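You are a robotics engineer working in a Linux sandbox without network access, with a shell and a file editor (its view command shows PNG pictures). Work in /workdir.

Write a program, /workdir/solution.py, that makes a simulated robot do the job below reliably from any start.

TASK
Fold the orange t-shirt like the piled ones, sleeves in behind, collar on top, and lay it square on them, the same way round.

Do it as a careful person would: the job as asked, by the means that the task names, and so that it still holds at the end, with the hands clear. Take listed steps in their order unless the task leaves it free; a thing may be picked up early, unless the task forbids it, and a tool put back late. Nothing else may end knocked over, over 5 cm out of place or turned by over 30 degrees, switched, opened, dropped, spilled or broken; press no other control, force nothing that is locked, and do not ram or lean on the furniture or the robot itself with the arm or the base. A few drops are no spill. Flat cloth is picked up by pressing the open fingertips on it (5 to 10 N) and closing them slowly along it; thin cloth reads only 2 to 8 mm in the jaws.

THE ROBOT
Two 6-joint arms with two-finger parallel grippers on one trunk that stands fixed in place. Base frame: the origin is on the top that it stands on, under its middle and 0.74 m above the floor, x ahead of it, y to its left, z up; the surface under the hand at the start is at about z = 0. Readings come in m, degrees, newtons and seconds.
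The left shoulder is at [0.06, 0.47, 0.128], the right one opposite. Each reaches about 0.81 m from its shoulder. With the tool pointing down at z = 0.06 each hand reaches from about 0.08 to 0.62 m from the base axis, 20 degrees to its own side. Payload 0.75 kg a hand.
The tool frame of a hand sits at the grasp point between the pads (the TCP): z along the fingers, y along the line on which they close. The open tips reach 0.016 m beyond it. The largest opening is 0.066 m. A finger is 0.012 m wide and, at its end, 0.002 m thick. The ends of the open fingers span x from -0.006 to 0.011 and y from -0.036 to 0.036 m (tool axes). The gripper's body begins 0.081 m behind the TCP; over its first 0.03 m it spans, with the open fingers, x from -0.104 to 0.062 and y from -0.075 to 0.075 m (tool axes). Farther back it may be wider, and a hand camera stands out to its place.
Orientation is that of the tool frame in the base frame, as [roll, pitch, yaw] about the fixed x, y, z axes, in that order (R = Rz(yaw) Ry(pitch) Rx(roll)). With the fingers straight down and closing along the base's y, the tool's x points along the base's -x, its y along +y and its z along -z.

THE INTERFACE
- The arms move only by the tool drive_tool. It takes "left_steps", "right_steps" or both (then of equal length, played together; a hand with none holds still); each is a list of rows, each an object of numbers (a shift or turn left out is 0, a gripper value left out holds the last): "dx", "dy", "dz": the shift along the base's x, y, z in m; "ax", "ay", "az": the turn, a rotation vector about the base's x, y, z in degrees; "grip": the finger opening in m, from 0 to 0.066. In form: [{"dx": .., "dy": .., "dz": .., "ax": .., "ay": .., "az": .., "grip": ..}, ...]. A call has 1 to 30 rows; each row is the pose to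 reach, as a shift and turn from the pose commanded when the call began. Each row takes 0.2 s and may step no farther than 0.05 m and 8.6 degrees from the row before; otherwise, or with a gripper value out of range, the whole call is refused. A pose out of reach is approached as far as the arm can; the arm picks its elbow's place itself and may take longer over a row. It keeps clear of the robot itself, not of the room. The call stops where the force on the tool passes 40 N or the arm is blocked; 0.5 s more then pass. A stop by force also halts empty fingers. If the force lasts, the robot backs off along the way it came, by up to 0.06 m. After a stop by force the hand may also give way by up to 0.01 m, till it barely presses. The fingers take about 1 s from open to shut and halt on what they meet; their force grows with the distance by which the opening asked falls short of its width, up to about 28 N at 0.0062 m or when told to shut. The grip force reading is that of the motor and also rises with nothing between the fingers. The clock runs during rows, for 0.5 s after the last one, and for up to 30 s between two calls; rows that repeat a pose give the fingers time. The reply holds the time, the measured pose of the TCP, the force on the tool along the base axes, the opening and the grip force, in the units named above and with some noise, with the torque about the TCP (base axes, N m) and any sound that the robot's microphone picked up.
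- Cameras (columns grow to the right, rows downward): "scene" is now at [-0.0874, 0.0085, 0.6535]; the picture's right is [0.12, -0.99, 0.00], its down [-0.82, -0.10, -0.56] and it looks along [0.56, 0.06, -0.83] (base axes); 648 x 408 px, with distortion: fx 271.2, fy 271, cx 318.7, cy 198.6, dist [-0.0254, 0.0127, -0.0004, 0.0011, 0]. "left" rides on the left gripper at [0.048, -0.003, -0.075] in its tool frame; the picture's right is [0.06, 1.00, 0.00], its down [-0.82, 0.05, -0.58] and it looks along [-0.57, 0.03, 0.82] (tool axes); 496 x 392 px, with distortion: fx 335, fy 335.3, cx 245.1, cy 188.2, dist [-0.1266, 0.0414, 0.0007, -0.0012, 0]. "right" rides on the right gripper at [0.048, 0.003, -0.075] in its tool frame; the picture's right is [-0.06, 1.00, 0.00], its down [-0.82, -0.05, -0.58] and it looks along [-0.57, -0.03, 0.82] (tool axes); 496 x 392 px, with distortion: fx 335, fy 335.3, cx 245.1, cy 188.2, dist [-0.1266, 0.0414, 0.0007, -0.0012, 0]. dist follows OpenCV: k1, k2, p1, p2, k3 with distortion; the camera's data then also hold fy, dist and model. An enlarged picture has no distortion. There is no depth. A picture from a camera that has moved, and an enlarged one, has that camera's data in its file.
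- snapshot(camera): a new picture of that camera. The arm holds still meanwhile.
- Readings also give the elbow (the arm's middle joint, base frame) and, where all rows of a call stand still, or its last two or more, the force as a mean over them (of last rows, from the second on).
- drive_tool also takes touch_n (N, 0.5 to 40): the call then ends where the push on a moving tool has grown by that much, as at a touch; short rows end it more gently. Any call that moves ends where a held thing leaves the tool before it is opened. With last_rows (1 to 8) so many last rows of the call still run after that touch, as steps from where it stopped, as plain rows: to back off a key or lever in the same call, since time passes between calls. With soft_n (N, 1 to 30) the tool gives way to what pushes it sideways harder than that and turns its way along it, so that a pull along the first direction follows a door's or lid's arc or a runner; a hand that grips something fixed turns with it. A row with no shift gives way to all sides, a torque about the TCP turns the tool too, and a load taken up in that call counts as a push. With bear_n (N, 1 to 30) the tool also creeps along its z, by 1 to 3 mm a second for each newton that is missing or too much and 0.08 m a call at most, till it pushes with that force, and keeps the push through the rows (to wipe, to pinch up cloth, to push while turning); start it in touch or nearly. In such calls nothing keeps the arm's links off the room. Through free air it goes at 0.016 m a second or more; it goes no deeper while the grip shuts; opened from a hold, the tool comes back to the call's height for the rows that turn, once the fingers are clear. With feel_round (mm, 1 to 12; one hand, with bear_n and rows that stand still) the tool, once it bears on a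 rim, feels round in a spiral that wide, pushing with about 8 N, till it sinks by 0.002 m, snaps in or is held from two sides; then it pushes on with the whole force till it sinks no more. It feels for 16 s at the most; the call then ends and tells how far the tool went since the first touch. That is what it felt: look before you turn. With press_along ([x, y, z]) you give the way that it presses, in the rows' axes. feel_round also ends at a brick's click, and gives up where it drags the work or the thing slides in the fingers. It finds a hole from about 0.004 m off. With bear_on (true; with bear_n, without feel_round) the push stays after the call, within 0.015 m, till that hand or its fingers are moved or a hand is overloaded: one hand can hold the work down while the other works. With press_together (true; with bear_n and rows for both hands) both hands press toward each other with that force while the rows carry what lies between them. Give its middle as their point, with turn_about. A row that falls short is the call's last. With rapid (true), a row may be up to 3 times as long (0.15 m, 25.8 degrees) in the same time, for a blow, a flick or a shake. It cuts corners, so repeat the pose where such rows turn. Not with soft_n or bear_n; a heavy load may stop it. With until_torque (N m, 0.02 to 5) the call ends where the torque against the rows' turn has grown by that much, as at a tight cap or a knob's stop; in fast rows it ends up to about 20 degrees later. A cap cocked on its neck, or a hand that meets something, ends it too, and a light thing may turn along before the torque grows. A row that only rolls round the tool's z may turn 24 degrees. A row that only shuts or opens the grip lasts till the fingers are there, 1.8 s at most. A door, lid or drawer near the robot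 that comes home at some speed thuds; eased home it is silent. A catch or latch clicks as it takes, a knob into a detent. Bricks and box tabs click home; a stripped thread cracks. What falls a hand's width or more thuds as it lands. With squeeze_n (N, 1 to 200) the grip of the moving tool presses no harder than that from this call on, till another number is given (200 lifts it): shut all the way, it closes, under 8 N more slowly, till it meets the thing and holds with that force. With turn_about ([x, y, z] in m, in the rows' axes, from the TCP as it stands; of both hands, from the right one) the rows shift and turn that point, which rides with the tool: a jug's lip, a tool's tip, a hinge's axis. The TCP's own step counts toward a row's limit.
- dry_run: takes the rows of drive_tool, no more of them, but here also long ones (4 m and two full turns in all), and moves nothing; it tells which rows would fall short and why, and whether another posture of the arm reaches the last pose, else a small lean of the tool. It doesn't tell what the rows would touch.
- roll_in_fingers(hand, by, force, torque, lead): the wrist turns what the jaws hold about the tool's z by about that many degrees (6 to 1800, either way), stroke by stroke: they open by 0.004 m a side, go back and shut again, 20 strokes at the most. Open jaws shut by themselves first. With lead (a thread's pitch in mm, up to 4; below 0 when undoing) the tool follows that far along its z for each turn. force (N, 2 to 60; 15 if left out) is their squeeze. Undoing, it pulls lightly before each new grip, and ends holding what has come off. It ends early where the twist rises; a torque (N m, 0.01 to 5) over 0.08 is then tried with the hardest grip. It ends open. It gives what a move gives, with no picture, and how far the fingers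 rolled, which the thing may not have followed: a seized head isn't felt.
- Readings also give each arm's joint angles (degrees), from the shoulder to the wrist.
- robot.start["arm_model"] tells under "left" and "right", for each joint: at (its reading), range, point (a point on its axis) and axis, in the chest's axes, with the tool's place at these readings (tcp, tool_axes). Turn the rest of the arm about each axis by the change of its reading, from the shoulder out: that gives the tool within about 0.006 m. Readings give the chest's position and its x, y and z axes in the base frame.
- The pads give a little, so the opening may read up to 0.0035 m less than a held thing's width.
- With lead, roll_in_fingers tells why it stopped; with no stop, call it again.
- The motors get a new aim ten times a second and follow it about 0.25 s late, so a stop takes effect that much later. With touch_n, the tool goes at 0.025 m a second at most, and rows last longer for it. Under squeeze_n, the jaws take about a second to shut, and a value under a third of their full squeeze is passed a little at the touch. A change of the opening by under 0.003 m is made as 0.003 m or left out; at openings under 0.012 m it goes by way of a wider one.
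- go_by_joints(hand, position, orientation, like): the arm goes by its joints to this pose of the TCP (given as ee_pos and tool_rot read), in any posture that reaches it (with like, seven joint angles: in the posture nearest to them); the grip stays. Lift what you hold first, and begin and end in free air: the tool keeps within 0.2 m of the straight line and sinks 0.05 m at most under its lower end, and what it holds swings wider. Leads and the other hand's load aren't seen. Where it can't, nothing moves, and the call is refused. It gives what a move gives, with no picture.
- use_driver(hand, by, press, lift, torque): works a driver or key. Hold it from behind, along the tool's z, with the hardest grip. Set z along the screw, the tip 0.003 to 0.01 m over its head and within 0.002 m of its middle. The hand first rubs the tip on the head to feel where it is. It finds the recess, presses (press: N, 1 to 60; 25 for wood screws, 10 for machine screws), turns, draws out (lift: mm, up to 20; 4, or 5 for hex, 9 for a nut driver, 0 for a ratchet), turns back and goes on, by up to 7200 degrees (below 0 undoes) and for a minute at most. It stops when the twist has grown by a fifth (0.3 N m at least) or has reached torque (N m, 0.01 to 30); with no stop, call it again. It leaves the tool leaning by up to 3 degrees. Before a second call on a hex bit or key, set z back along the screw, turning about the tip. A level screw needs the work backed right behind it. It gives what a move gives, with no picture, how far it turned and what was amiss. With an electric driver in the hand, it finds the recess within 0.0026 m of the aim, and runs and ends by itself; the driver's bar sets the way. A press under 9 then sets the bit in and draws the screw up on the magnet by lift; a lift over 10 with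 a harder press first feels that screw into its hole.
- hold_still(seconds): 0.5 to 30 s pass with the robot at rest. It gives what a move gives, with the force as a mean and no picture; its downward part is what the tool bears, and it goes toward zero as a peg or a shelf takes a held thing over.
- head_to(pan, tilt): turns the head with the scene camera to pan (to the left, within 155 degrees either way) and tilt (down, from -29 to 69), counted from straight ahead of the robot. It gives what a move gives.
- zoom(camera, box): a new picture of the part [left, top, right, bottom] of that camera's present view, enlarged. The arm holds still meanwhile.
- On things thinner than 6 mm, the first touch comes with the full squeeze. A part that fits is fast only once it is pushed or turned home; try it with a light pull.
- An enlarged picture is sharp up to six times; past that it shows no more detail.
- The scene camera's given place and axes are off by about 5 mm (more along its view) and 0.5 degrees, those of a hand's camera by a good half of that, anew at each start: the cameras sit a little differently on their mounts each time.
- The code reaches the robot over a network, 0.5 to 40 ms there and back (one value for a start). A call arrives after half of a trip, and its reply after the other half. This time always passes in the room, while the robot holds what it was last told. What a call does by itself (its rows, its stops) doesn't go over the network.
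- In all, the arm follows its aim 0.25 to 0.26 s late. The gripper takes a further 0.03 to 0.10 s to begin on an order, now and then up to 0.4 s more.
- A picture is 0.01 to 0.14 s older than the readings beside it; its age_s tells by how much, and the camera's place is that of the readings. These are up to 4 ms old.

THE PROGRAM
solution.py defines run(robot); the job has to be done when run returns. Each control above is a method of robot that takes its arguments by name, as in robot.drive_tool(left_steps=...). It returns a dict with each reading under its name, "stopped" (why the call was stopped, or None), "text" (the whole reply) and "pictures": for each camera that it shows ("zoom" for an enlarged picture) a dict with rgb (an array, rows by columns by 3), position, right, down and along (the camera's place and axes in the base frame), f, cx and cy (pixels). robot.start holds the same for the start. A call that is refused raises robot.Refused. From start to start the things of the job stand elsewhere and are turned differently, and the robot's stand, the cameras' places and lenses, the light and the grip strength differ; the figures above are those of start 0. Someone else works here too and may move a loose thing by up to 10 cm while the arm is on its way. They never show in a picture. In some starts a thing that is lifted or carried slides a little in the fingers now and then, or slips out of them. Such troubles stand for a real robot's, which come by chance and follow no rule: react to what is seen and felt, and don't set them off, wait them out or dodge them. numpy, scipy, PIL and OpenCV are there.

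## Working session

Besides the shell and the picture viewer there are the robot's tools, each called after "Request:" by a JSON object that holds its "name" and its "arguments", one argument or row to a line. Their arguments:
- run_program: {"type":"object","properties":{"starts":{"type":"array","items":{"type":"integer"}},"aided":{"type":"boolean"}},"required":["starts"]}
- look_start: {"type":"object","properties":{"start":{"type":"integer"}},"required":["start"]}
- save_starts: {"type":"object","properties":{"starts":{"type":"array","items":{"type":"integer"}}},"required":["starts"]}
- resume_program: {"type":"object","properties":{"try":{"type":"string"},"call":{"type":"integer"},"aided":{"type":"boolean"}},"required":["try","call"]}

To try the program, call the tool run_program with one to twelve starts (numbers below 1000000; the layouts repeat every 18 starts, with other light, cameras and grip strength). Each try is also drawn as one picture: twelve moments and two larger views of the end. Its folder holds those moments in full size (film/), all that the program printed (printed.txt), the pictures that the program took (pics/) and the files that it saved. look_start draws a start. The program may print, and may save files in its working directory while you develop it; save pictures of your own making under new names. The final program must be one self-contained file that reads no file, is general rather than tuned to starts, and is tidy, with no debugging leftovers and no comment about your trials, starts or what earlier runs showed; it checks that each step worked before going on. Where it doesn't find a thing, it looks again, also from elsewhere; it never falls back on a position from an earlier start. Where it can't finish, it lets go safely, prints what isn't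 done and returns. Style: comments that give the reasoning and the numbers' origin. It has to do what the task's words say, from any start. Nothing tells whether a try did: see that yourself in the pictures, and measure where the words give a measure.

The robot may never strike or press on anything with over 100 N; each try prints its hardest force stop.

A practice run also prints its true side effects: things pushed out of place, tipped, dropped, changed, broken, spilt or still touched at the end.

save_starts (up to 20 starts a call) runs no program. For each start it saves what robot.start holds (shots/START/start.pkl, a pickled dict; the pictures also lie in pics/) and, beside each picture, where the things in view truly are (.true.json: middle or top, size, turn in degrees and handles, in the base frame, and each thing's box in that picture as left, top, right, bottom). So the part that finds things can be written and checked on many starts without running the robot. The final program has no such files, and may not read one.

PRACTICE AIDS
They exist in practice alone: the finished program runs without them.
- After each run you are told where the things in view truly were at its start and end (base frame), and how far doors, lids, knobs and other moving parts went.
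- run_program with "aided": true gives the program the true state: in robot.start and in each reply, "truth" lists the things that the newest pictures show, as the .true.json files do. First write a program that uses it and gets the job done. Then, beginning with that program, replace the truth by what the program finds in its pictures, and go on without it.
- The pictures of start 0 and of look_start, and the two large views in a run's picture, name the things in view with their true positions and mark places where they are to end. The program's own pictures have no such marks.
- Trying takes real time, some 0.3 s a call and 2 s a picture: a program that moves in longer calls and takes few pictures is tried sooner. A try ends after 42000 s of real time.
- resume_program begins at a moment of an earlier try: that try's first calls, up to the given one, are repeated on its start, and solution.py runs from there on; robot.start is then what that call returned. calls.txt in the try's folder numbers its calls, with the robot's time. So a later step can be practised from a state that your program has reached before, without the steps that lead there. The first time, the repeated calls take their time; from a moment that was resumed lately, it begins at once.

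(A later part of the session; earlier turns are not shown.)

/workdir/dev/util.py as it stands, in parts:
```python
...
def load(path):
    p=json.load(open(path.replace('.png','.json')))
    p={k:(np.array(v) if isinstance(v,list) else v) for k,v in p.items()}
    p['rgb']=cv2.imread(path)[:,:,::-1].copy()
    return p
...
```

View /workdir/view/g.png

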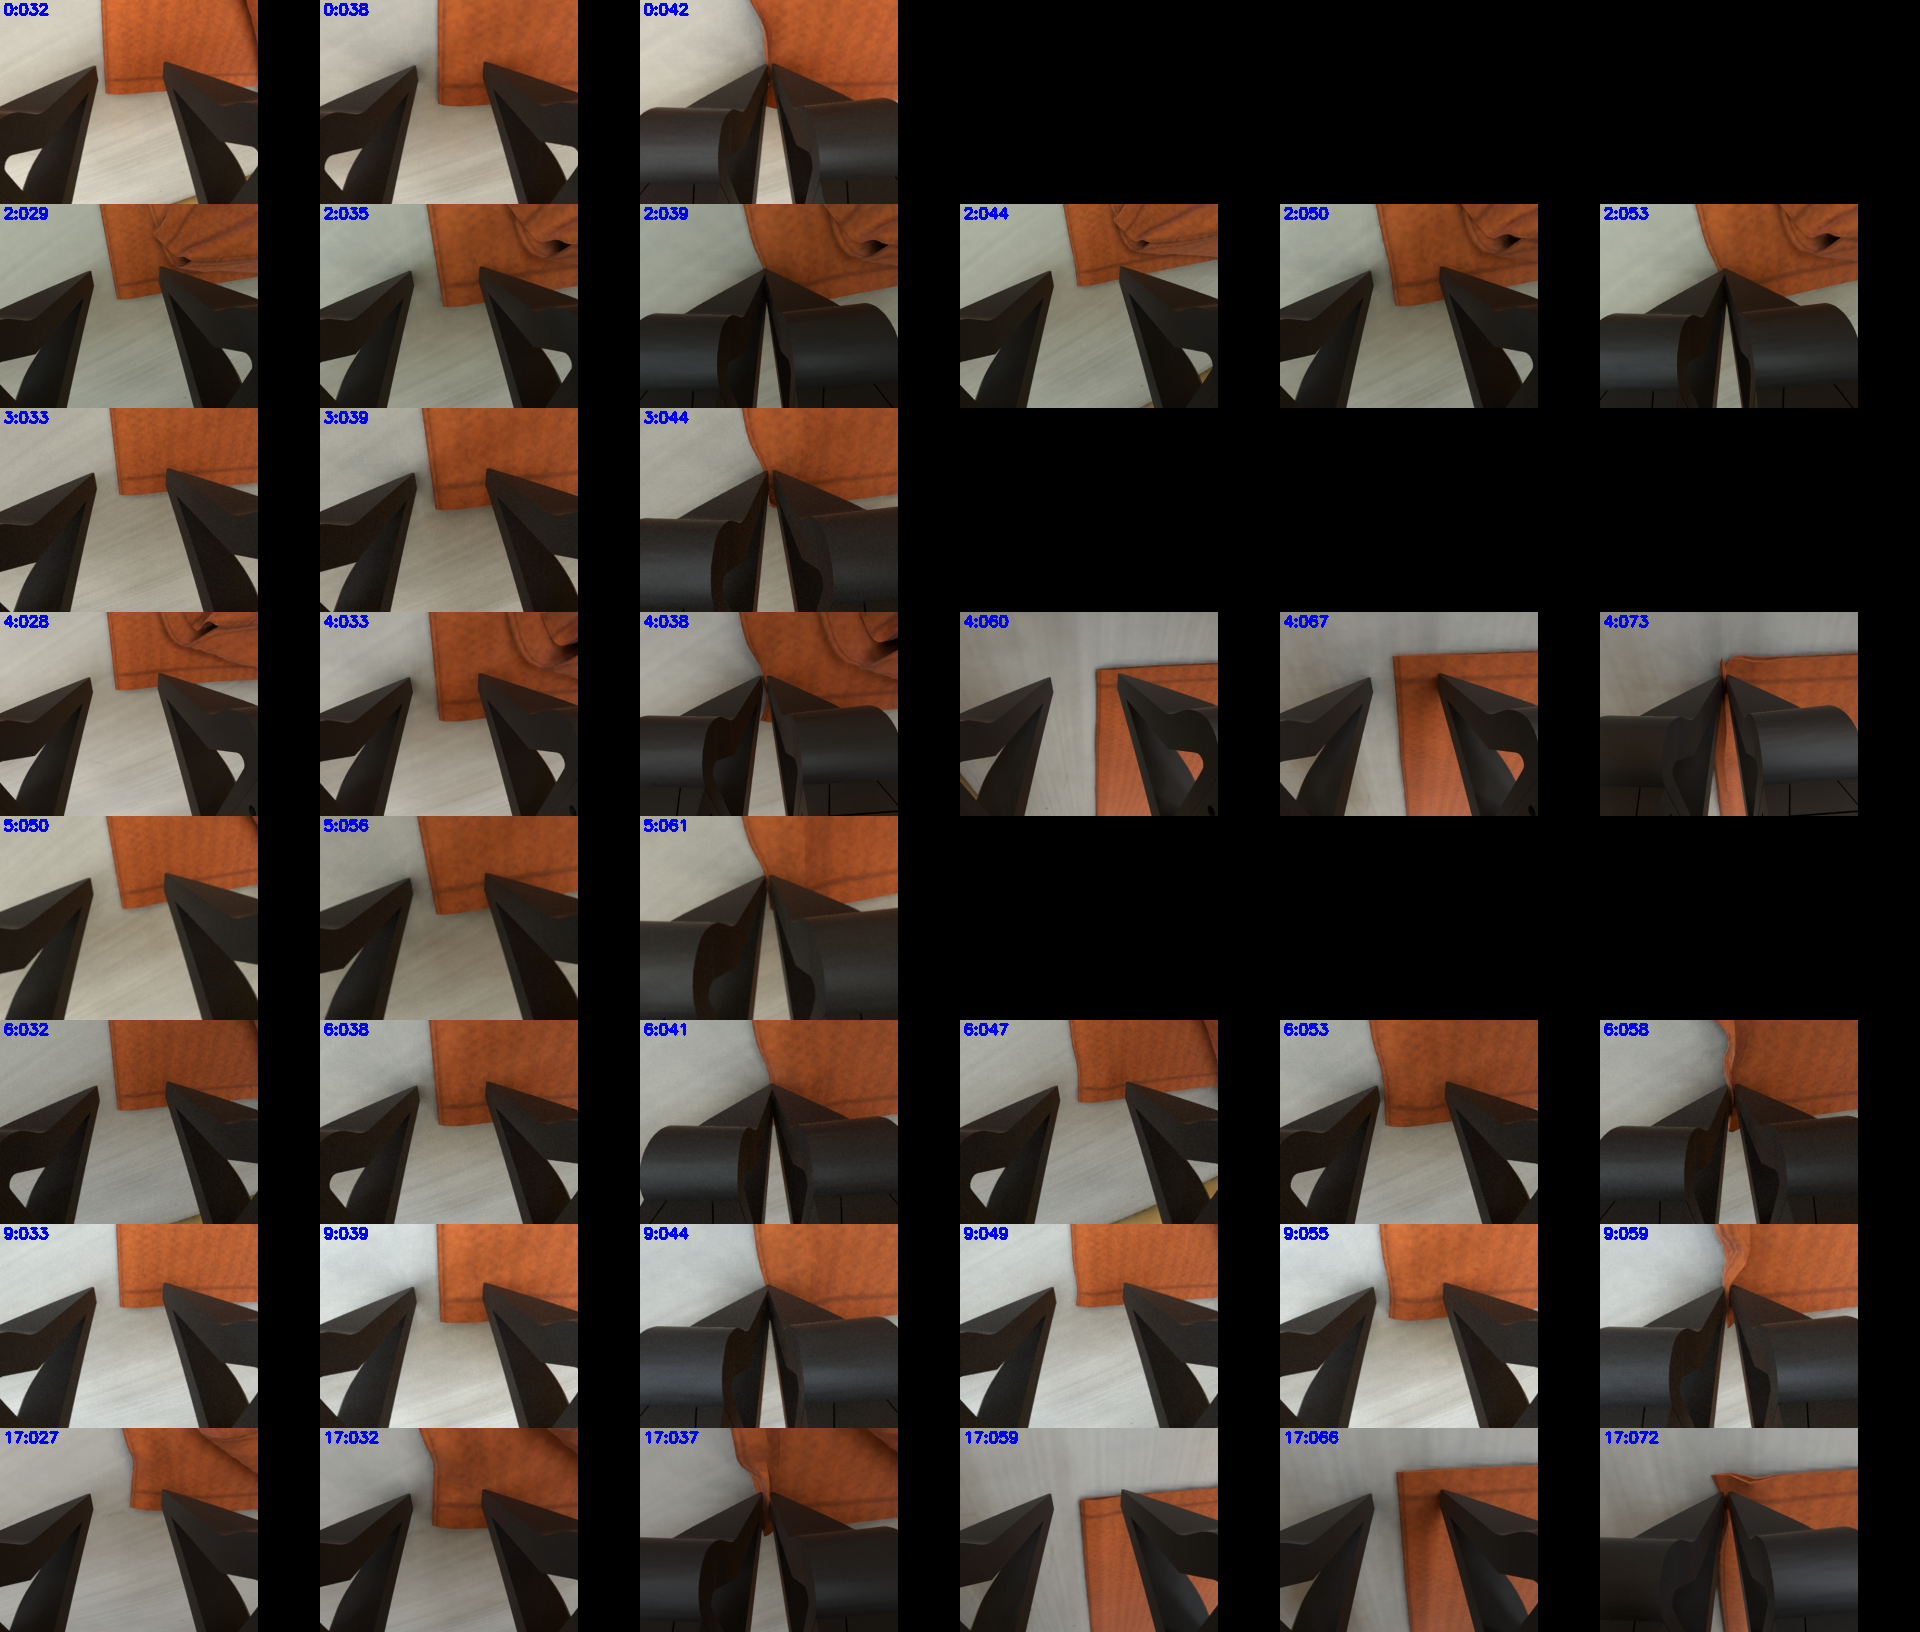

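```bash
cd /workdir; cat > dev/tilts.py <<'E'
import sys,glob,re,json,numpy as np
from scipy.spatial.transform import Rotation as R
no=sys.argv[1]
CAM={'left':np.array([[0.06,1,0],[-0.82,0.05,-0.58],[-0.57,0.03,0.82]]),'right':np.array([[-0.06,1,0],[-0.82,-0.05,-0.58],[-0.57,-0.03,0.82]])}
import pickle
out=[]
for r in sorted(glob.glob(f'/workdir/runs/{no}_*'),key=lambda r:int(re.findall(r'start(\d+)',r)[0])):
    n=int(re.findall(r'start(\d+)',r)[0]); st=pickle.load(open(f'/workdir/shots/{n}/start.pkl','rb'))
    L=open(r+'/log.txt').read().split('\n')
    for h in('left','right'):
        c=st['pictures'][h]; M=R.from_euler('xyz',st[h+'_tool_rot'],degrees=True).as_matrix().T@np.array([c['right'],c['down'],c['along']]).T
        fs=[f for f in sorted(glob.glob(r+f'/pics/*_{h}.json')) if 'true' not in f and not f.split('/')[-1].startswith('000')]
        k=-1; seq=None; H=h[0].upper()
        for i,l in enumerate(L):
            if f'[{h}]' in l:
                k+=1
                if seq is not None:
                    seq['p'].append(fs[k])
                    if len(seq['p'])==3: out.append(seq); seq=None
            m=re.match(rf'  aim {h} far (\S+) near (\S+) tilt (\S+)',l)
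            if m: seq=dict(n=n,h=h,slope=float(m[3]),p=[fs[k]],M=M,F=[],who='',none='None' in l.split('tilt')[0])
            m=re.search(rf'{H} \[.*?\] Fz (\S+) w (\S+)/(\S+)',l)
            if m and seq is not None:
                seq['F'].append(float(m[1])); seq['w']=m[2]+'/'+m[3]
                if not seq['who']: seq['who']=l.split()[1].split('.')[0]
for s in sorted(out,key=lambda s:(s['who'],s['h'],s['n'])):
    t=[]
    for f in s['p']:
        c=json.load(open(f)); T=np.array([c['right'],c['down'],c['along']]).T@np.linalg.inv(s['M']); t.append(np.degrees(np.arcsin(T[2,1])))
    sg=-np.sign(t[0])
    print(f"{s['who']:12s} {s['h']:5s} {s['n']:2d} {s['p'][1].split('/')[-1][:3]} slope {s['slope']:5.1f}{'?' if s['none'] else ' '} read",np.round(sg*np.array(t),1),'true',np.round(sg*np.array(t[1:])+s['slope'],1),'F',s['F'][2:],s['w'])
E
cat runs/012_start9/pics/033_right.json | head -c 600; echo; python dev/tilts.py 012
```

```text
{"position": [0.2648, -0.0704, 0.1371], "right": [0.4411, 0.8898, 0.1171], "down": [0.7027, -0.4236, 0.5716], "along": [0.5582, -0.1698, -0.8121], "f": 335.0, "cx": 245.1, "cy": 188.2, "fy": 335.3, "dist": [-0.1266, 0.0414, 0.0007, -0.0012, 0], "model": "radial", "age_s": 0.031}
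first_side   left   0 022 slope   1.7  read [-6.  -4.2 -4.3] true [-2.5 -2.6] F [9.4, 6.9, 7.0] 2.0/28
first_side   left   1 022 slope  -0.6  read [-6.  -6.8 -7.2] true [-7.4 -7.8] F [10.5, 6.7, 7.7] 2.2/27
first_side   left   3 023 slope  -0.6  read [-6.  -7.1 -7.3] true [-7.7 -7.9] F [12.8, 8.0, 6.8, 8.5] 2.0/33
first_side   left   5 040 slope  -1.1  read [-6.  -7.3 -7.4] true [-8.4 -8.5] F [11.8, 8.5, 6.0, 6.9] 2.1/23
first_side   left   6 022 slope   2.9  read [-5.7 -2.8 -3. ] true [ 0.1 -0.1] F [8.2, 2.8, 5.7] 2.3/33
first_side   left   9 023 slope  -2.9  read [-6.1 -9.2 -9.5] true [-12.1 -12.4] F [8.7, 2.3, 8.1] 2.2/21
first_side   right  0 038 slope   1.7  read [-6.8 -4.1 -5.4] true [-2.4 -3.7] F [16.0, 5.3, 3.1, 7.5] 2.2/27
first_side   right  1 038 slope  -0.6  read [-6.7 -7.3 -7.6] true [-7.9 -8.2] F [15.6, 5.4, 6.7, 7.7] 1.4/27
first_side   right  2 035 slope  -0.6  read [-6.6 -6.3 -7.1] true [-6.9 -7.7] F [17.4, 5.7, 1.2, 10.8] 0.0/26
first_side   right  2 050 slope   1.7  read [-11.8  -8.8  -9.6] true [-7.1 -7.9] F [11.5, 8.4, 1.2, 11.1] 0.0/25
first_side   right  2 065 slope   2.3  read [-15.2 -12.3 -12.7] true [-10.  -10.4] F [12.1, 8.1, 2.1, 9.0] 0.0/25
first_side   right  3 039 slope  -2.3  read [-6.9 -8.4 -8.7] true [-10.7 -11. ] F [16.0, 5.4, 5.1, 8.5, 8.5] 2.5/14
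first_side   right  4 033 slope  -0.6  read [-6.8 -6.7 -7.2] true [-7.3 -7.8] F [10.6, 1.1, 7.1, 8.1] 2.6/10
first_side   right  5 056 slope   1.7  read [-6.4 -4.5 -5.5] true [-2.8 -3.8] F [12.0, 8.0, 1.6, 9.1, 9.3] 2.0/8
first_side   right  6 038 slope  -1.1  read [-6.8 -7.1 -7.7] true [-8.2 -8.8] F [13.8, 4.8, 0.7, 10.7] 0.0/24
first_side   right  6 053 slope  -0.0  read [-11.7 -10.9 -11. ] true [-10.9 -11. ] F [16.8, 4.8, 14.7, 8.0, 7.4] 2.7/14
first_side   right  9 039 slope  -1.1  read [-6.7 -7.1 -8. ] true [-8.2 -9.1] F [16.1, 5.0, 0.6, 12.0, 13.7] 0.0/21
first_side   right  9 055 slope  -0.6  read [-11.3 -11.3 -12.1] true [-11.9 -12.7] F [17.0, 3.9, 5.7, 8.5] 2.2/26
first_side   right 10 033 slope  -0.0  read [-6.9 -6.6 -7.5] true [-6.6 -7.5] F [8.3, 4.4, 7.2, 8.5] 2.7/10
first_side   right 13 033 slope   2.3  read [-6.9 -3.9 -3.7] true [-1.6 -1.4] F [17.1, 3.5, 8.9, 1.9, 6.8] 2.0/33
first_side   right 17 032 slope  -4.0  read [ -6.2 -10.2 -11.1] true [-14.2 -15.1] F [8.0, 0.7, 7.9, 7.9] 3.0/4
halve        left   4 118 slope   5.2  read [-8.1 -2.5 -2. ] true [2.7 3.2] F [7.3, 6.3, 8.7, 8.4] 4.4/8
halve        left   9 124 slope   4.0  read [-9.1 -4.3 -3.7] true [-0.3  0.3] F [10.2, 6.7, 7.8, 8.2] 2.8/26
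halve        left  10 129 slope   2.3  read [-8.7 -5.3 -4.6] true [-3.  -2.3] F [2.0, 8.6, 7.8, 6.1] 3.0/26
halve        left  13 104 slope  -0.6  read [-8.7 -8.6 -8.7] true [-9.2 -9.3] F [12.7, 7.3, 7.9, 6.7] 3.2/33
halve        left  17 106 slope  -0.0  read [-8.5 -7.8 -8.1] true [-7.8 -8.1] F [1.8, 14.7, 7.0, 8.5, 8.1] 3.8/24
halve        right  4 119 slope  -2.3  read [ -9.4 -11.6 -12.2] true [-13.9 -14.5] F [7.5, 8.5, 7.4] 3.7/33
halve        right  9 125 slope  -0.0  read [ -9.2  -9.4 -10. ] true [ -9.4 -10. ] F [11.3, 9.6, 13.6, 11.9] 3.2/26
halve        right 10 130 slope   2.3  read [-9.2 -7.1 -7.8] true [-4.8 -5.5] F [5.5, 8.5, 8.8, 9.7] 4.1/26
halve        right 13 105 slope   1.7  read [-9.4 -7.7 -7.9] true [-6.  -6.2] F [12.9, 5.0, 3.6, 8.5, 8.5] 3.6/10
halve        right 17 107 slope  -4.0  read [ -9.1 -13.5 -14.4] true [-17.5 -18.4] F [6.5, 8.5, 10.2, 7.1, 6.8] 4.2/25
place        left   4 185 slope   0.0? read [-12.2 -11.4 -10.8] true [-11.4 -10.8] F [4.7, 5.8, 6.4] 0.0/25
place        left   4 202 slope   0.0? read [-14.5 -15.6 -14.7] true [-15.6 -14.7] F [5.1, 0.1, 11.8] 0.0/26
place        left   4 215 slope   0.0? read [-18.4 -19.7 -18.8] true [-19.7 -18.8] F [3.3, 7.1, 5.5, 13.7] 0.0/28
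place        left   9 193 slope   4.0  read [-11.7  -7.1  -6.4] true [-3.1 -2.4] F [4.9, 7.1, 5.9, 6.7, 5.6] 7.2/9
place        left  10 200 slope   2.3  read [-11.9  -8.9  -8.5] true [-6.6 -6.2] F [3.8, 7.8, 1.9, 7.3, 7.8] 7.0/17
place        left  17 199 slope  -0.0  read [-11.5 -11.4 -10.9] true [-11.4 -10.9] F [5.4, 6.5, 8.2, 7.6] 7.2/16
place        right  4 186 slope   0.6  read [-12.7 -11.6 -12.3] true [-11.  -11.7] F [10.5, 6.3, 8.4, 6.6] 5.9/14
place        right  9 194 slope  -0.6  read [-12.1 -13.3 -13.8] true [-13.9 -14.4] F [12.8, 8.0, 6.4, 6.8] 7.1/20
place        right 10 201 slope  -0.0  read [-12.2 -12.3 -13.1] true [-12.3 -13.1] F [13.7, 7.8, 5.1, 10.5, 10.6] 8.4/17
place        right 17 200 slope  -2.9  read [-11.7 -15.7 -16.7] true [-18.6 -19.6] F [6.8, 7.2, 8.5, 9.1] 6.8/17
second_side  left   4 066 slope   0.0? read [-6.  -5.7 -6. ] true [-5.7 -6. ] F [14.6, 7.2, 5.4, 7.8] 0.0/23
second_side  left   4 084 slope  -1.1  read [ -9.4 -11.4 -11.4] true [-12.5 -12.5] F [12.6, 7.9, 11.0, 7.7] 1.9/33
second_side  left   9 087 slope   0.0? read [-5.9 -6.1 -6.2] true [-6.1 -6.2] F [11.5, 10.4, 3.8, 7.8] 1.2/26
second_side  left  10 088 slope  -2.3  read [-6.  -8.4 -8.4] true [-10.7 -10.7] F [13.9, 8.6, 3.1, 7.8, 7.9] 3.0/9
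second_side  left  13 065 slope   2.9  read [-5.8 -3.  -3.3] true [-0.1 -0.4] F [13.5, 7.7, 8.1, 8.1, 7.6] 2.6/14
second_side  left  17 065 slope  -0.0  read [-5.8 -5.9 -6. ] true [-5.9 -6. ] F [12.9, 8.8, 2.1, 8.6] 2.3/25
second_side  right  4 067 slope   0.6  read [-5.8 -4.3 -3.7] true [-3.7 -3.1] F [6.7, 7.6, 5.9, 8.1, 7.5] 3.0/8
second_side  right  9 088 slope   0.6  read [-5.7 -5.1 -5. ] true [-4.5 -4.4] F [12.8, 10.6, 6.2, 9.9] 2.3/26
second_side  right 10 089 slope   2.9  read [-5.6 -1.3 -1.1] true [1.6 1.8] F [0.1, 8.0, 10.1, 7.9, 6.9] 3.0/8
second_side  right 13 066 slope  -1.7  read [-5.4 -7.3 -7.5] true [-9.  -9.2] F [13.7, 8.4, 7.8, 7.9] 1.5/33
second_side  right 17 066 slope   2.3  read [-5.6 -3.5 -3.1] true [-1.2 -0.8] F [12.7, 8.8, 2.4, 8.3, 8.5] 2.7/5
sleeve       left  10 064 slope   3.4  read [-6.1 -2.6 -2.8] true [0.8 0.6] F [14.2, 6.3, 7.2, 8.0, 8.4] 7.8/3
```

```bash
cd /workdir; ls; ls dev; ls runs | tail -20; wc -l dev/sol.py; cat solution.py
```

```text
dev
pics
runs
shots
solution.py
start0
view
__pycache__
after.py
grid.py
lib.py
loosev.py
mock.py
mont.py
piles.py
rig.py
seg0.py
seg1.py
sheet.py
sol.py
sol_007.py
sol_008.py
sol_009.py
sol_010.py
sol_012.py
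t1.py
t2.py
tilts.py
tops.py
util.py
wrap_010.py
wrap_012.py
010_start8
010_start9
011_start0
011_start1
011_start17
011_start4
011_start6
011_start9
012_start0
012_start1
012_start10
012_start13
012_start17
012_start2
012_start3
012_start4
012_start5
012_start6
012_start8
012_start9
729 dev/sol.py
import sys; sys.path.insert(0,'/workdir/dev')
import rig, sol_012 as sol, traceback, numpy as np
V={0:dict(),
   1:dict(hem_sweep=0,sweep=0),
   3:dict(deep=0.04,fold_tilt=9),
   5:dict(),
   6:dict(fold_tilt=15,deep=0.026),
   9:dict(hem_sweep=0),
   13:dict(s=0.06),
   17:dict(s=0.06,hem_sweep=0,deep=0.04),
   8:dict(s=0.10),
   2:dict(s=0),
   10:dict(s=0,deep=0.04),
   4:dict(s=0,hem_sweep=0,sweep=0.02)}
def run(robot):
    n=rig.start_no(); sol.note=rig.log; sol.P.update(V.get(n,{})); rig.log(sol.P)
    spy=rig.Spy(robot); job=sol.Job(spy)
    try:
        job.park(); job.find_pile(); job.make_room()
        job.first_side(); job.second_side(job.sleeve()); job.line_up(); job.halve(); job.aside(); job.fetch(); job.place(); job.restore()
    except Exception:
        rig.log(traceback.format_exc()); job.picture()
```

```bash
cd /workdir; sed -n 1,420p dev/sol.py
```

```text
import cv2
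import numpy as np
from scipy import ndimage, optimize
from scipy.spatial.transform import Rotation, Slerp

HANDS = ('left', 'right')
UP = np.array([0.0, 0.0, 1.0])
TIP = 0.016
WRIST = 0.2
REACH = 0.575
LINK = 0.303

P = dict(s=0.16, stop=0.14, far_u=0.31, apex=0.44, flip=0.125, top_pull=1.05, hem_deep=0.026, short=0.064, deep=0.032, sweep=0.035, press=7,
         hem_sweep=0.03, fold_tilt=12, over=0.005, beyond=0.025, end_tilt=18)

LOOSE = np.array([(0.122, -0.158), (0.151, -0.142), (0.125, 0.334), (0.111, 0.421), (0.103, 0.580), (0.080, 0.584),
                  (-0.033, 0.490), (-0.019, 0.445), (-0.146, 0.432), (-0.140, -0.073), (0.055, -0.096), (0.095, -0.151)])

PILED = np.array([(0.163, 0.084), (0.146, 0.102), (0.142, 0.13), (0.132, 0.137), (-0.182, 0.134), (-0.182, -0.138), (0.135, -0.141),
                  (0.145, -0.133), (0.149, -0.08), (0.165, -0.063), (0.152, -0.03), (0.148, 0.01), (0.151, 0.05)])
PILE_HALF = np.array([0.186, 0.143])
PILE_TOP = 0.039
HEAD = np.array([(0.04, 0.022), (0.077, 0.0), (0.093, 0.017), (0.14, 0.036)])


class Failed(Exception):
    pass


def note(*a):
    print(*a)


def unit(angle):
    return np.array([np.cos(np.radians(angle)), np.sin(np.radians(angle))])


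def azimuth(v):
    return float(np.degrees(np.arctan2(v[1], v[0])))


def wrap(angle):
    return (angle + 180.0) % 360.0 - 180.0


def at(xy, z):
    return np.array([xy[0], xy[1], z])


class Frame:
    def __init__(self, origin, angle):
        self.origin, self.angle = np.array(origin[:2], float), float(angle)
        self.x, self.y = unit(angle), unit(angle + 90)

    def world(self, p):
        return self.origin + np.asarray(p, float) @ np.array([self.x, self.y])

    def local(self, p):
        return (np.asarray(p, float)[..., :2] - self.origin) @ np.array([self.x, self.y]).T

    def __repr__(self):
        return f'Frame({np.round(self.origin, 3)}, {self.angle:.1f})'


# ---------------------------------------------------------------- seeing

def project(cam, points):
    d = points - cam['position']
    depth = d @ cam['along']
    depth = np.where(depth > 0.01, depth, np.nan)
    x, y = d @ cam['right'] / depth, d @ cam['down'] / depth
    r2 = x * x + y * y
    if 'dist' in cam:
        k1, k2, p1, p2, k3 = cam['dist']
        s = np.where(r2 < 3.0, 1 + k1 * r2 + k2 * r2 ** 2 + k3 * r2 ** 3, np.nan)
        x, y = x * s + 2 * p1 * x * y + p2 * (r2 + 2 * x * x), y * s + p1 * (r2 + 2 * y * y) + 2 * p2 * x * y
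    uv = np.stack([cam['f'] * x + cam['cx'], cam.get('fy', cam['f']) * y + cam['cy']], -1)
    return np.nan_to_num(uv, nan=-100.0).astype(np.float32)


class Plan:
    def __init__(self, cam, z, low=(-0.05, -1.0), high=(0.8, 0.9), step=0.002):
        self.low, self.step, self.eye = np.array(low, float), step, np.array(cam['position'][:2])
        x, y = np.meshgrid(np.arange(low[0], high[0], step), np.arange(low[1], high[1], step), indexing='ij')
        self.xy = np.stack([x, y], -1)
        uv = project(cam, np.stack([x, y, np.full_like(x, z)], -1))
        smooth = cv2.GaussianBlur(cam['rgb'].astype(np.float32), (0, 0), 0.8)
        self.rgb = cv2.remap(smooth, uv[..., 0], uv[..., 1], cv2.INTER_LINEAR)
        log = np.log(self.rgb + 8)
        self.orange = log[..., 0] - 1.5 * log[..., 1] + 0.5 * log[..., 2]
        self.bright = self.rgb.max(-1) / np.percentile(smooth.max(-1), 90)
        self.seen = self.bright > 0.42
        self.cloth = self.seen & (self.orange > 0.12)

    def index(self, p):
        i = np.rint((np.asarray(p) - self.low) / self.step).astype(int)
        return tuple(np.clip(i[..., k], 0, self.seen.shape[k] - 1) for k in (0, 1))

    def blobs(self):
        labels, count = ndimage.label(ndimage.binary_opening(self.cloth, iterations=1))
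        areas = np.bincount(labels.ravel()) * self.step ** 2
        return [ndimage.binary_fill_holes(labels == k) for k in range(1, count + 1) if areas[k] > 0.02]

    def rim(self, mask, averted=False):
        hidden = ndimage.binary_dilation(ndimage.binary_opening(~self.seen & ~mask, iterations=3), iterations=4)
        rim = mask & ~ndimage.binary_erosion(mask) & ~hidden
        if averted:
            inward = np.stack(np.gradient(ndimage.gaussian_filter(mask.astype(float), 4)), -1)
            rim &= (inward * (self.xy - self.eye)).sum(-1) < 0
        return self.xy[rim]

    def edge(self, p, out, inside=0.04, outside=0.05, mask=None):
        mask = self.cloth if mask is None else mask
        t = np.arange(outside, -inside, -0.001)
        found = []
        for side in (-0.004, 0.0, 0.004):
            i = self.index(p + side * np.array([-out[1], out[0]]) + t[:, None] * out)
            on, bare = mask[i], self.seen[i] & ~mask[i]
            starts = [k for k in range(8, len(t) - 5) if on[k:k + 5].all() and not on[k - 1]]
            if starts and bare[starts[0] - 8:starts[0]].sum() >= 3:
                found.append(t[starts[0]])
        return float(np.median(found)) if len(found) >= 2 else None


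def outline_distance(polygon, points):
    a, b = polygon, np.roll(polygon, -1, 0)
    d = points[:, None] - a
    t = np.clip((d * (b - a)).sum(-1) / ((b - a) ** 2).sum(-1), 0, 1)
    return np.linalg.norm(d - t[..., None] * (b - a), axis=-1).min(1)


def fit_outline(polygon, rim, angles, centre=None):
    rim = rim[::max(1, len(rim) // 300)]
    centre = (rim.max(0) + rim.min(0)) / 2 if centre is None else centre
    best = None
    for angle in angles:
        origin = centre - Frame((0, 0), angle).world((polygon.max(0) + polygon.min(0)) / 2)
        fit = optimize.least_squares(lambda q: outline_distance(polygon, Frame(q, q[2] * 100).local(rim)),
                                     [*origin, angle / 100], loss='soft_l1', f_scale=0.004, max_nfev=40)
        if best is None or fit.cost < best.cost:
            best = fit
    return Frame(best.x, wrap(best.x[2] * 100)), float(np.mean(best.fun < 0.012))


def fit_line(t, value):
    keep = np.ones(len(t), bool)
    for _ in range(4):
        line = np.polyfit(t[keep], value[keep], 1)
        error = np.abs(np.polyval(line, t) - value)
        keep = error <= max(0.004, np.percentile(error, 70))
    return line


class Shape:
    """A flat shirt; its frame's y points to the collar."""

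    def __init__(self, plan, mask, collar_about, straight=1.0):
        self.plan, self.mask, self.straight = plan, mask, straight
        self.points = plan.xy[mask]
        box = cv2.minAreaRect((self.points * 1000).astype(np.float32))
        angle = collar_about - 90 + ((box[2] - collar_about + 45) % 90 - 45)
        self.frame = Frame(self.points.mean(0), angle)
        for _ in range(2):
            self.measure()
            self.frame = Frame(self.frame.origin, self.frame.angle - np.degrees(np.arctan((self.low[0] + self.high[0]) / 2)))
        self.measure()

    def profile(self, axis):
        q = self.frame.local(self.points)
        cell = np.rint(q[:, axis] / 0.004).astype(int)
        cells = np.unique(cell)
        return cells * 0.004, ndimage.minimum(q[:, 1 - axis], cell, cells), ndimage.maximum(q[:, 1 - axis], cell, cells)

    def measure(self):
        y, low, high = self.profile(1)
        body = (y > y[0] + 0.04) & (y < y[-1] - 0.08)
        part = body & (y < y[0] + self.straight)
        self.low, self.high = fit_line(y[body], low[body]), fit_line(y[part], high[part])
        x, foot, head = self.profile(0)
        self.foot = float(np.median(foot))
        self.area = len(self.points) * self.plan.step ** 2
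        # collar tips
        gap = int(round(0.154 / 0.004))
        peak = ndimage.maximum_filter1d(head, 5)
        if len(x) <= gap + 2:
            raise Failed('no collar')
        score = [peak[k] + peak[k + gap] - np.median(head[k + 8:k + gap - 8]) for k in range(len(x) - gap)]
        k = int(np.argmax(ndimage.uniform_filter1d(np.array(score), 5, mode='nearest')))
        self.collar = np.array([(x[k] + x[k + gap]) / 2, (peak[k] + peak[k + gap]) / 2])
        self.notch = float(self.collar[1] - np.median(head[k + 8:k + gap - 8]))
        self.length = self.collar[1] - self.foot

    def side(self, sign, y):
        return float(np.polyval(self.high if sign > 0 else self.low, y))

    def width(self, y):
        return self.side(1, y) - self.side(-1, y)

    def outward(self, sign):
        slope = (self.high if sign > 0 else self.low)[0]
        return sign * unit(self.frame.angle - np.degrees(np.arctan(slope)))

    def edge_point(self, sign, y):
        p = self.frame.world((self.side(sign, y), y))
        out = self.outward(sign)
        return p + (self.plan.edge(p, out, mask=self.mask) or 0.0) * out

    def end(self, sign, head):
        y = self.collar[1] - 0.03 if head else self.foot
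        along = self.frame.y if head else -self.frame.y
        p = self.edge_point(sign, y - 0.03 if head else y + 0.03) - 0.024 * self.outward(sign)
        return self.frame.local(p + (self.plan.edge(p, along, 0.04, 0.1, self.mask) or 0.03) * along)[1]

    def __repr__(self):
        c = self.collar
        return (f'Shape {self.frame} length {self.length:.3f} widths {self.width(c[1] - 0.06):.3f} {self.width(self.foot + 0.02):.3f} '
                f'collar->low {c[0] - self.side(-1, c[1] - 0.06):.3f} ->high {self.side(1, c[1] - 0.06) - c[0]:.3f} notch {self.notch:.3f} area {self.area:.3f}')


# ---------------------------------------------------------------- moving

def pointing(yaw):
    return Rotation.from_euler('z', yaw, degrees=True) * Rotation.from_euler('y', 180, degrees=True)


def leaned(rot, tilt, toward):
    return Rotation.from_rotvec(np.radians(tilt) * at(unit(toward - 90), 0)) * rot


def tcp(tip, rot):
    return tip - rot.apply(TIP * UP), rot


SWINGS = np.stack(np.meshgrid(np.arange(-132, 133, 3), np.arange(-99, 100, 3), [0]), -1).reshape(-1, 3)
SWUNG = Rotation.from_rotvec(SWINGS, degrees=True).apply(UP)
PRESS_DOWN = [0, 0, -1]


class Arms:
    def __init__(self, robot):
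        self.robot, self.last = robot, robot.start
        chest = np.array(robot.start['chest position'])
        self.shoulder = {h: chest + robot.start['arm_model'][h]['point'][1] for h in HANDS}

    def pos(self, hand):
        return np.array(self.last[hand + '_ee_pos'], float)

    def rot(self, hand):
        return Rotation.from_euler('xyz', self.last[hand + '_tool_rot'], degrees=True)

    def width(self, hand):
        return self.last[hand + '_width']

    def push(self, hand):
        return self.last[hand + '_wrist_force'][2]

    def tip(self, hand):
        return self.pos(hand) + self.rot(hand).apply(TIP * UP)

    def strain(self, hand, tip, along):
        wrist = tip - (WRIST + TIP) * along - self.shoulder[hand]
        far, flat = np.linalg.norm(wrist, axis=-1), np.linalg.norm(wrist[..., :2], axis=-1)
        slope = np.arctan2(wrist[..., 2], flat) - np.arccos(np.minimum(1.0, far / (2 * LINK)))
        cosine = np.cos(slope) * (wrist * along)[..., :2].sum(-1) / flat + np.sin(slope) * along[..., 2]
        bend = np.degrees(np.arccos(np.clip(cosine, -1, 1)))
        return np.maximum(0.0, far - REACH) * 1000 + np.maximum(0.0, bend - 116) + np.maximum(0.0, 22 - bend)

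    def pose(self, hand, tip, wish, stiff=(1, 3)):
        cost = 5 * self.strain(hand, tip, SWUNG @ wish.as_matrix().T) + np.linalg.norm(SWINGS[:, :2] * stiff, axis=1)
        return tcp(tip, wish * Rotation.from_rotvec(SWINGS[np.argmin(cost)], degrees=True))

    def touching(self, hand, xy, wish):
        rot = self.pose(hand, at(xy, 0.04), wish, (1000, 1))[1]
        along = rot.apply(UP)
        if self.strain(hand, at(xy, 0.04), along) > 15 or along[2] > -0.55:
            raise Failed('out of reach')
        return rot

    def drive(self, rows, **options):
        self.last = self.robot.drive_tool(**{h + '_steps': r for h, r in rows.items()}, **options)
        return self.last['stopped']

    def still(self, hands, rows, **options):
        try:
            return self.drive({h: rows for h in hands}, **options)
        except self.robot.Refused as refusal:
            note('  REFUSED', refusal)
            self.last = self.robot.hold_still(seconds=0.5)

    def follow(self, path, speed=0.2, grip=None, **options):
        hands = list(path[0])
        now = {h: (self.pos(h), self.rot(h)) for h in hands}
        poses = [now]
        for stop in path:
            stop = {h: (stop[h][0], now[h][1] if stop[h][1] is None else stop[h][1]) for h in hands}
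            count = max(max(np.linalg.norm(stop[h][0] - now[h][0]) / (0.2 * speed),
                            np.degrees((stop[h][1] * now[h][1].inv()).magnitude()) / 8.0) for h in hands)
            turn = {h: Slerp([0, 1], Rotation.concatenate([now[h][1], stop[h][1]])) for h in hands}
            for f in np.linspace(0, 1, max(1, int(np.ceil(count))) + 1)[1:]:
                poses.append({h: (now[h][0] + f * (stop[h][0] - now[h][0]), turn[h](f)) for h in hands})
            now = stop
        for first in range(0, len(poses) - 1, 30):
            rows = {h: [] for h in hands}
            for h in hands:
                p0, r0 = poses[first][h]
                for pose in poses[first + 1:first + 31]:
                    values = (*(pose[h][0] - p0), *(pose[h][1] * r0.inv()).as_rotvec(degrees=True))
                    rows[h].append(dict(zip(('dx', 'dy', 'dz', 'ax', 'ay', 'az'), map(float, values))))
                    if grip is not None:
                        rows[h][-1]['grip'] = grip
            if self.drive(rows, **options):
                return self.last['stopped']
        return None

    def shifted(self, hands, shift):
        return {h: self.pose(h, self.tip(h) + shift, self.rot(h), (1, 1)) for h in hands}


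# ---------------------------------------------------------------- the job

class Grip:
    def __init__(self, point, out, wish, end=None, margin=0.018, deep=0.026, tilt=6):
        self.point, self.out, self.wish, self.end = np.array(point), out, wish, end
        self.margin, self.deep, self.tilt = margin, deep, tilt


class Job:
    def __init__(self, robot):
        self.robot, self.arms = robot, Arms(robot)
        self.pile = None
        self.home = None

    def picture(self, camera='scene'):
        return self.robot.snapshot(camera=camera)['pictures'][camera]

    def park(self, hands=HANDS):
        arms = self.arms
        rise = {h: (at(arms.pos(h), max(arms.pos(h)[2], 0.12)), None) for h in hands}
        away = {}
        for h in hands:
            side = 1 if h == 'left' else -1
            away[h] = (np.array([0.24, side * 0.56, 0.3]), pointing(0))
        arms.follow([rise, away], speed=0.24)

    def shirt(self, z=0.006):
        plan = Plan(self.picture(), z)
        blobs = [b for b in plan.blobs() if np.linalg.norm(plan.xy[b].mean(0) - self.pile.origin) > 0.2]
        if not blobs:
            raise Failed('no shirt')
        return plan, max(blobs, key=np.sum)

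    def loose_shirt(self):
        plan, mask = self.shirt()
        frame, share = fit_outline(LOOSE, plan.rim(mask), range(-60, 61, 30))
        note('loose', frame, share)
        if share < 0.7:
            raise Failed('loose shirt not recognised')
        return frame

    def shape(self, collar_about, z=0.006, straight=1.0):
        shape = Shape(*self.shirt(z), collar_about, straight)
        note(shape)
        return shape

    def bear(self, hands, force, rows=5):
        arms = self.arms
        for _ in range(4):
            arms.still(hands, [{}] * rows, bear_n=force, press_along=PRESS_DOWN)
            if all(0.5 * force < arms.push(h) < force + 4 for h in hands):
                return
            rows = 3

    def slide(self, now, goal, spots, yaw, top=0.012, spread=0.0):
        arms = self.arms
        poses = lambda z: {h: arms.pose(h, at(now.world(spots[h]), z), pointing(yaw), (1, 1)) for h in spots}
        arms.follow([poses(top + 0.045)], speed=0.24, grip=0.012)
        arms.follow([poses(top)])
        self.bear(spots, 3)
        held = {h: now.local(arms.tip(h)) for h in spots}
        apart = {h: spread / 2 * unit(azimuth(held[h] - np.mean(list(held.values()), 0))) for h in spots}
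        turn = wrap(goal.angle - now.angle)
        path = []
        for f in (0.25, 0.5, 0.75, 1):
            frame = Frame(now.origin + f * (goal.origin - now.origin), now.angle + f * turn)
            path.append({h: arms.pose(h, at(frame.world(held[h] + min(1, 2 * f) * apart[h]), arms.tip(h)[2]), pointing(yaw + f * turn), (1, 1))
                         for h in spots})
        arms.follow(path, speed=0.15, bear_n=3, press_along=PRESS_DOWN)
        self.park()

    def close_up(self, hand, point, z=0.006):
        return Plan(self.picture(hand), z, point - 0.12, point + 0.12, 0.001)

    def viewing(self, xy, z, rot):
        """Where the fingertips stand, at height z, for the hand's camera to have xy between them in its picture."""
        eye, ray = rot.apply([0.048, 0, -0.075 - TIP]), rot.apply([-0.45, 0, 0.89])
        ahead = (eye - ray * (z + eye[2]) / ray[2])[:2]
        return at(xy - ahead * min(1.0, 0.05 / max(np.linalg.norm(ahead), 1e-6)), z)

    def aim(self, grips, opening):
        arms = self.arms
        centre = lambda g: g.point + (opening / 2 - g.deep) * g.out
        rot = {h: arms.touching(h, centre(g), leaned(g.wish, g.tilt, azimuth(-g.out))) for h, g in grips.items()}
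        probe = {h: g.point - (0.0 if g.end is None else 0.012 * g.end) for h, g in grips.items()}
        view = {h: self.viewing(centre(g), 0.04, rot[h]) for h, g in grips.items()}
        arms.follow([{h: arms.pose(h, view[h] - 0.1 * rot[h].apply(UP), rot[h], (1, 1)) for h in grips}], speed=0.24, grip=opening)
        far = {h: self.close_up(h, g.point).edge(probe[h], g.out, 0.045, 0.05) for h, g in grips.items()}
        arms.follow([{h: tcp(view[h], rot[h]) for h in grips}], speed=0.24)
        poses = {}
        for h, g in grips.items():
            plan = self.close_up(h, g.point)
            near = plan.edge(probe[h], g.out, 0.035, 0.04)
            slope = 0.0 if None in (near, far[h]) else float(np.clip((far[h] - near) / 0.1, -0.15, 0.15))
            g.point = g.point + (near or 0.0) * g.out
            along = None if g.end is None else plan.edge(g.point - (g.deep - 0.008) * g.out, g.end, 0.02, 0.06)
            if along is not None:
                g.point = g.point + (along - g.margin) * g.end
            note('  aim', h, 'far', far[h] and round(far[h], 4), 'near', near and round(near, 4), 'tilt', round(np.degrees(slope), 1), 'along', along and round(along, 4))
            poses[h] = (centre(g) - 0.036 * slope * g.out, leaned(rot[h], np.degrees(slope), azimuth(g.out)))
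        return poses
```

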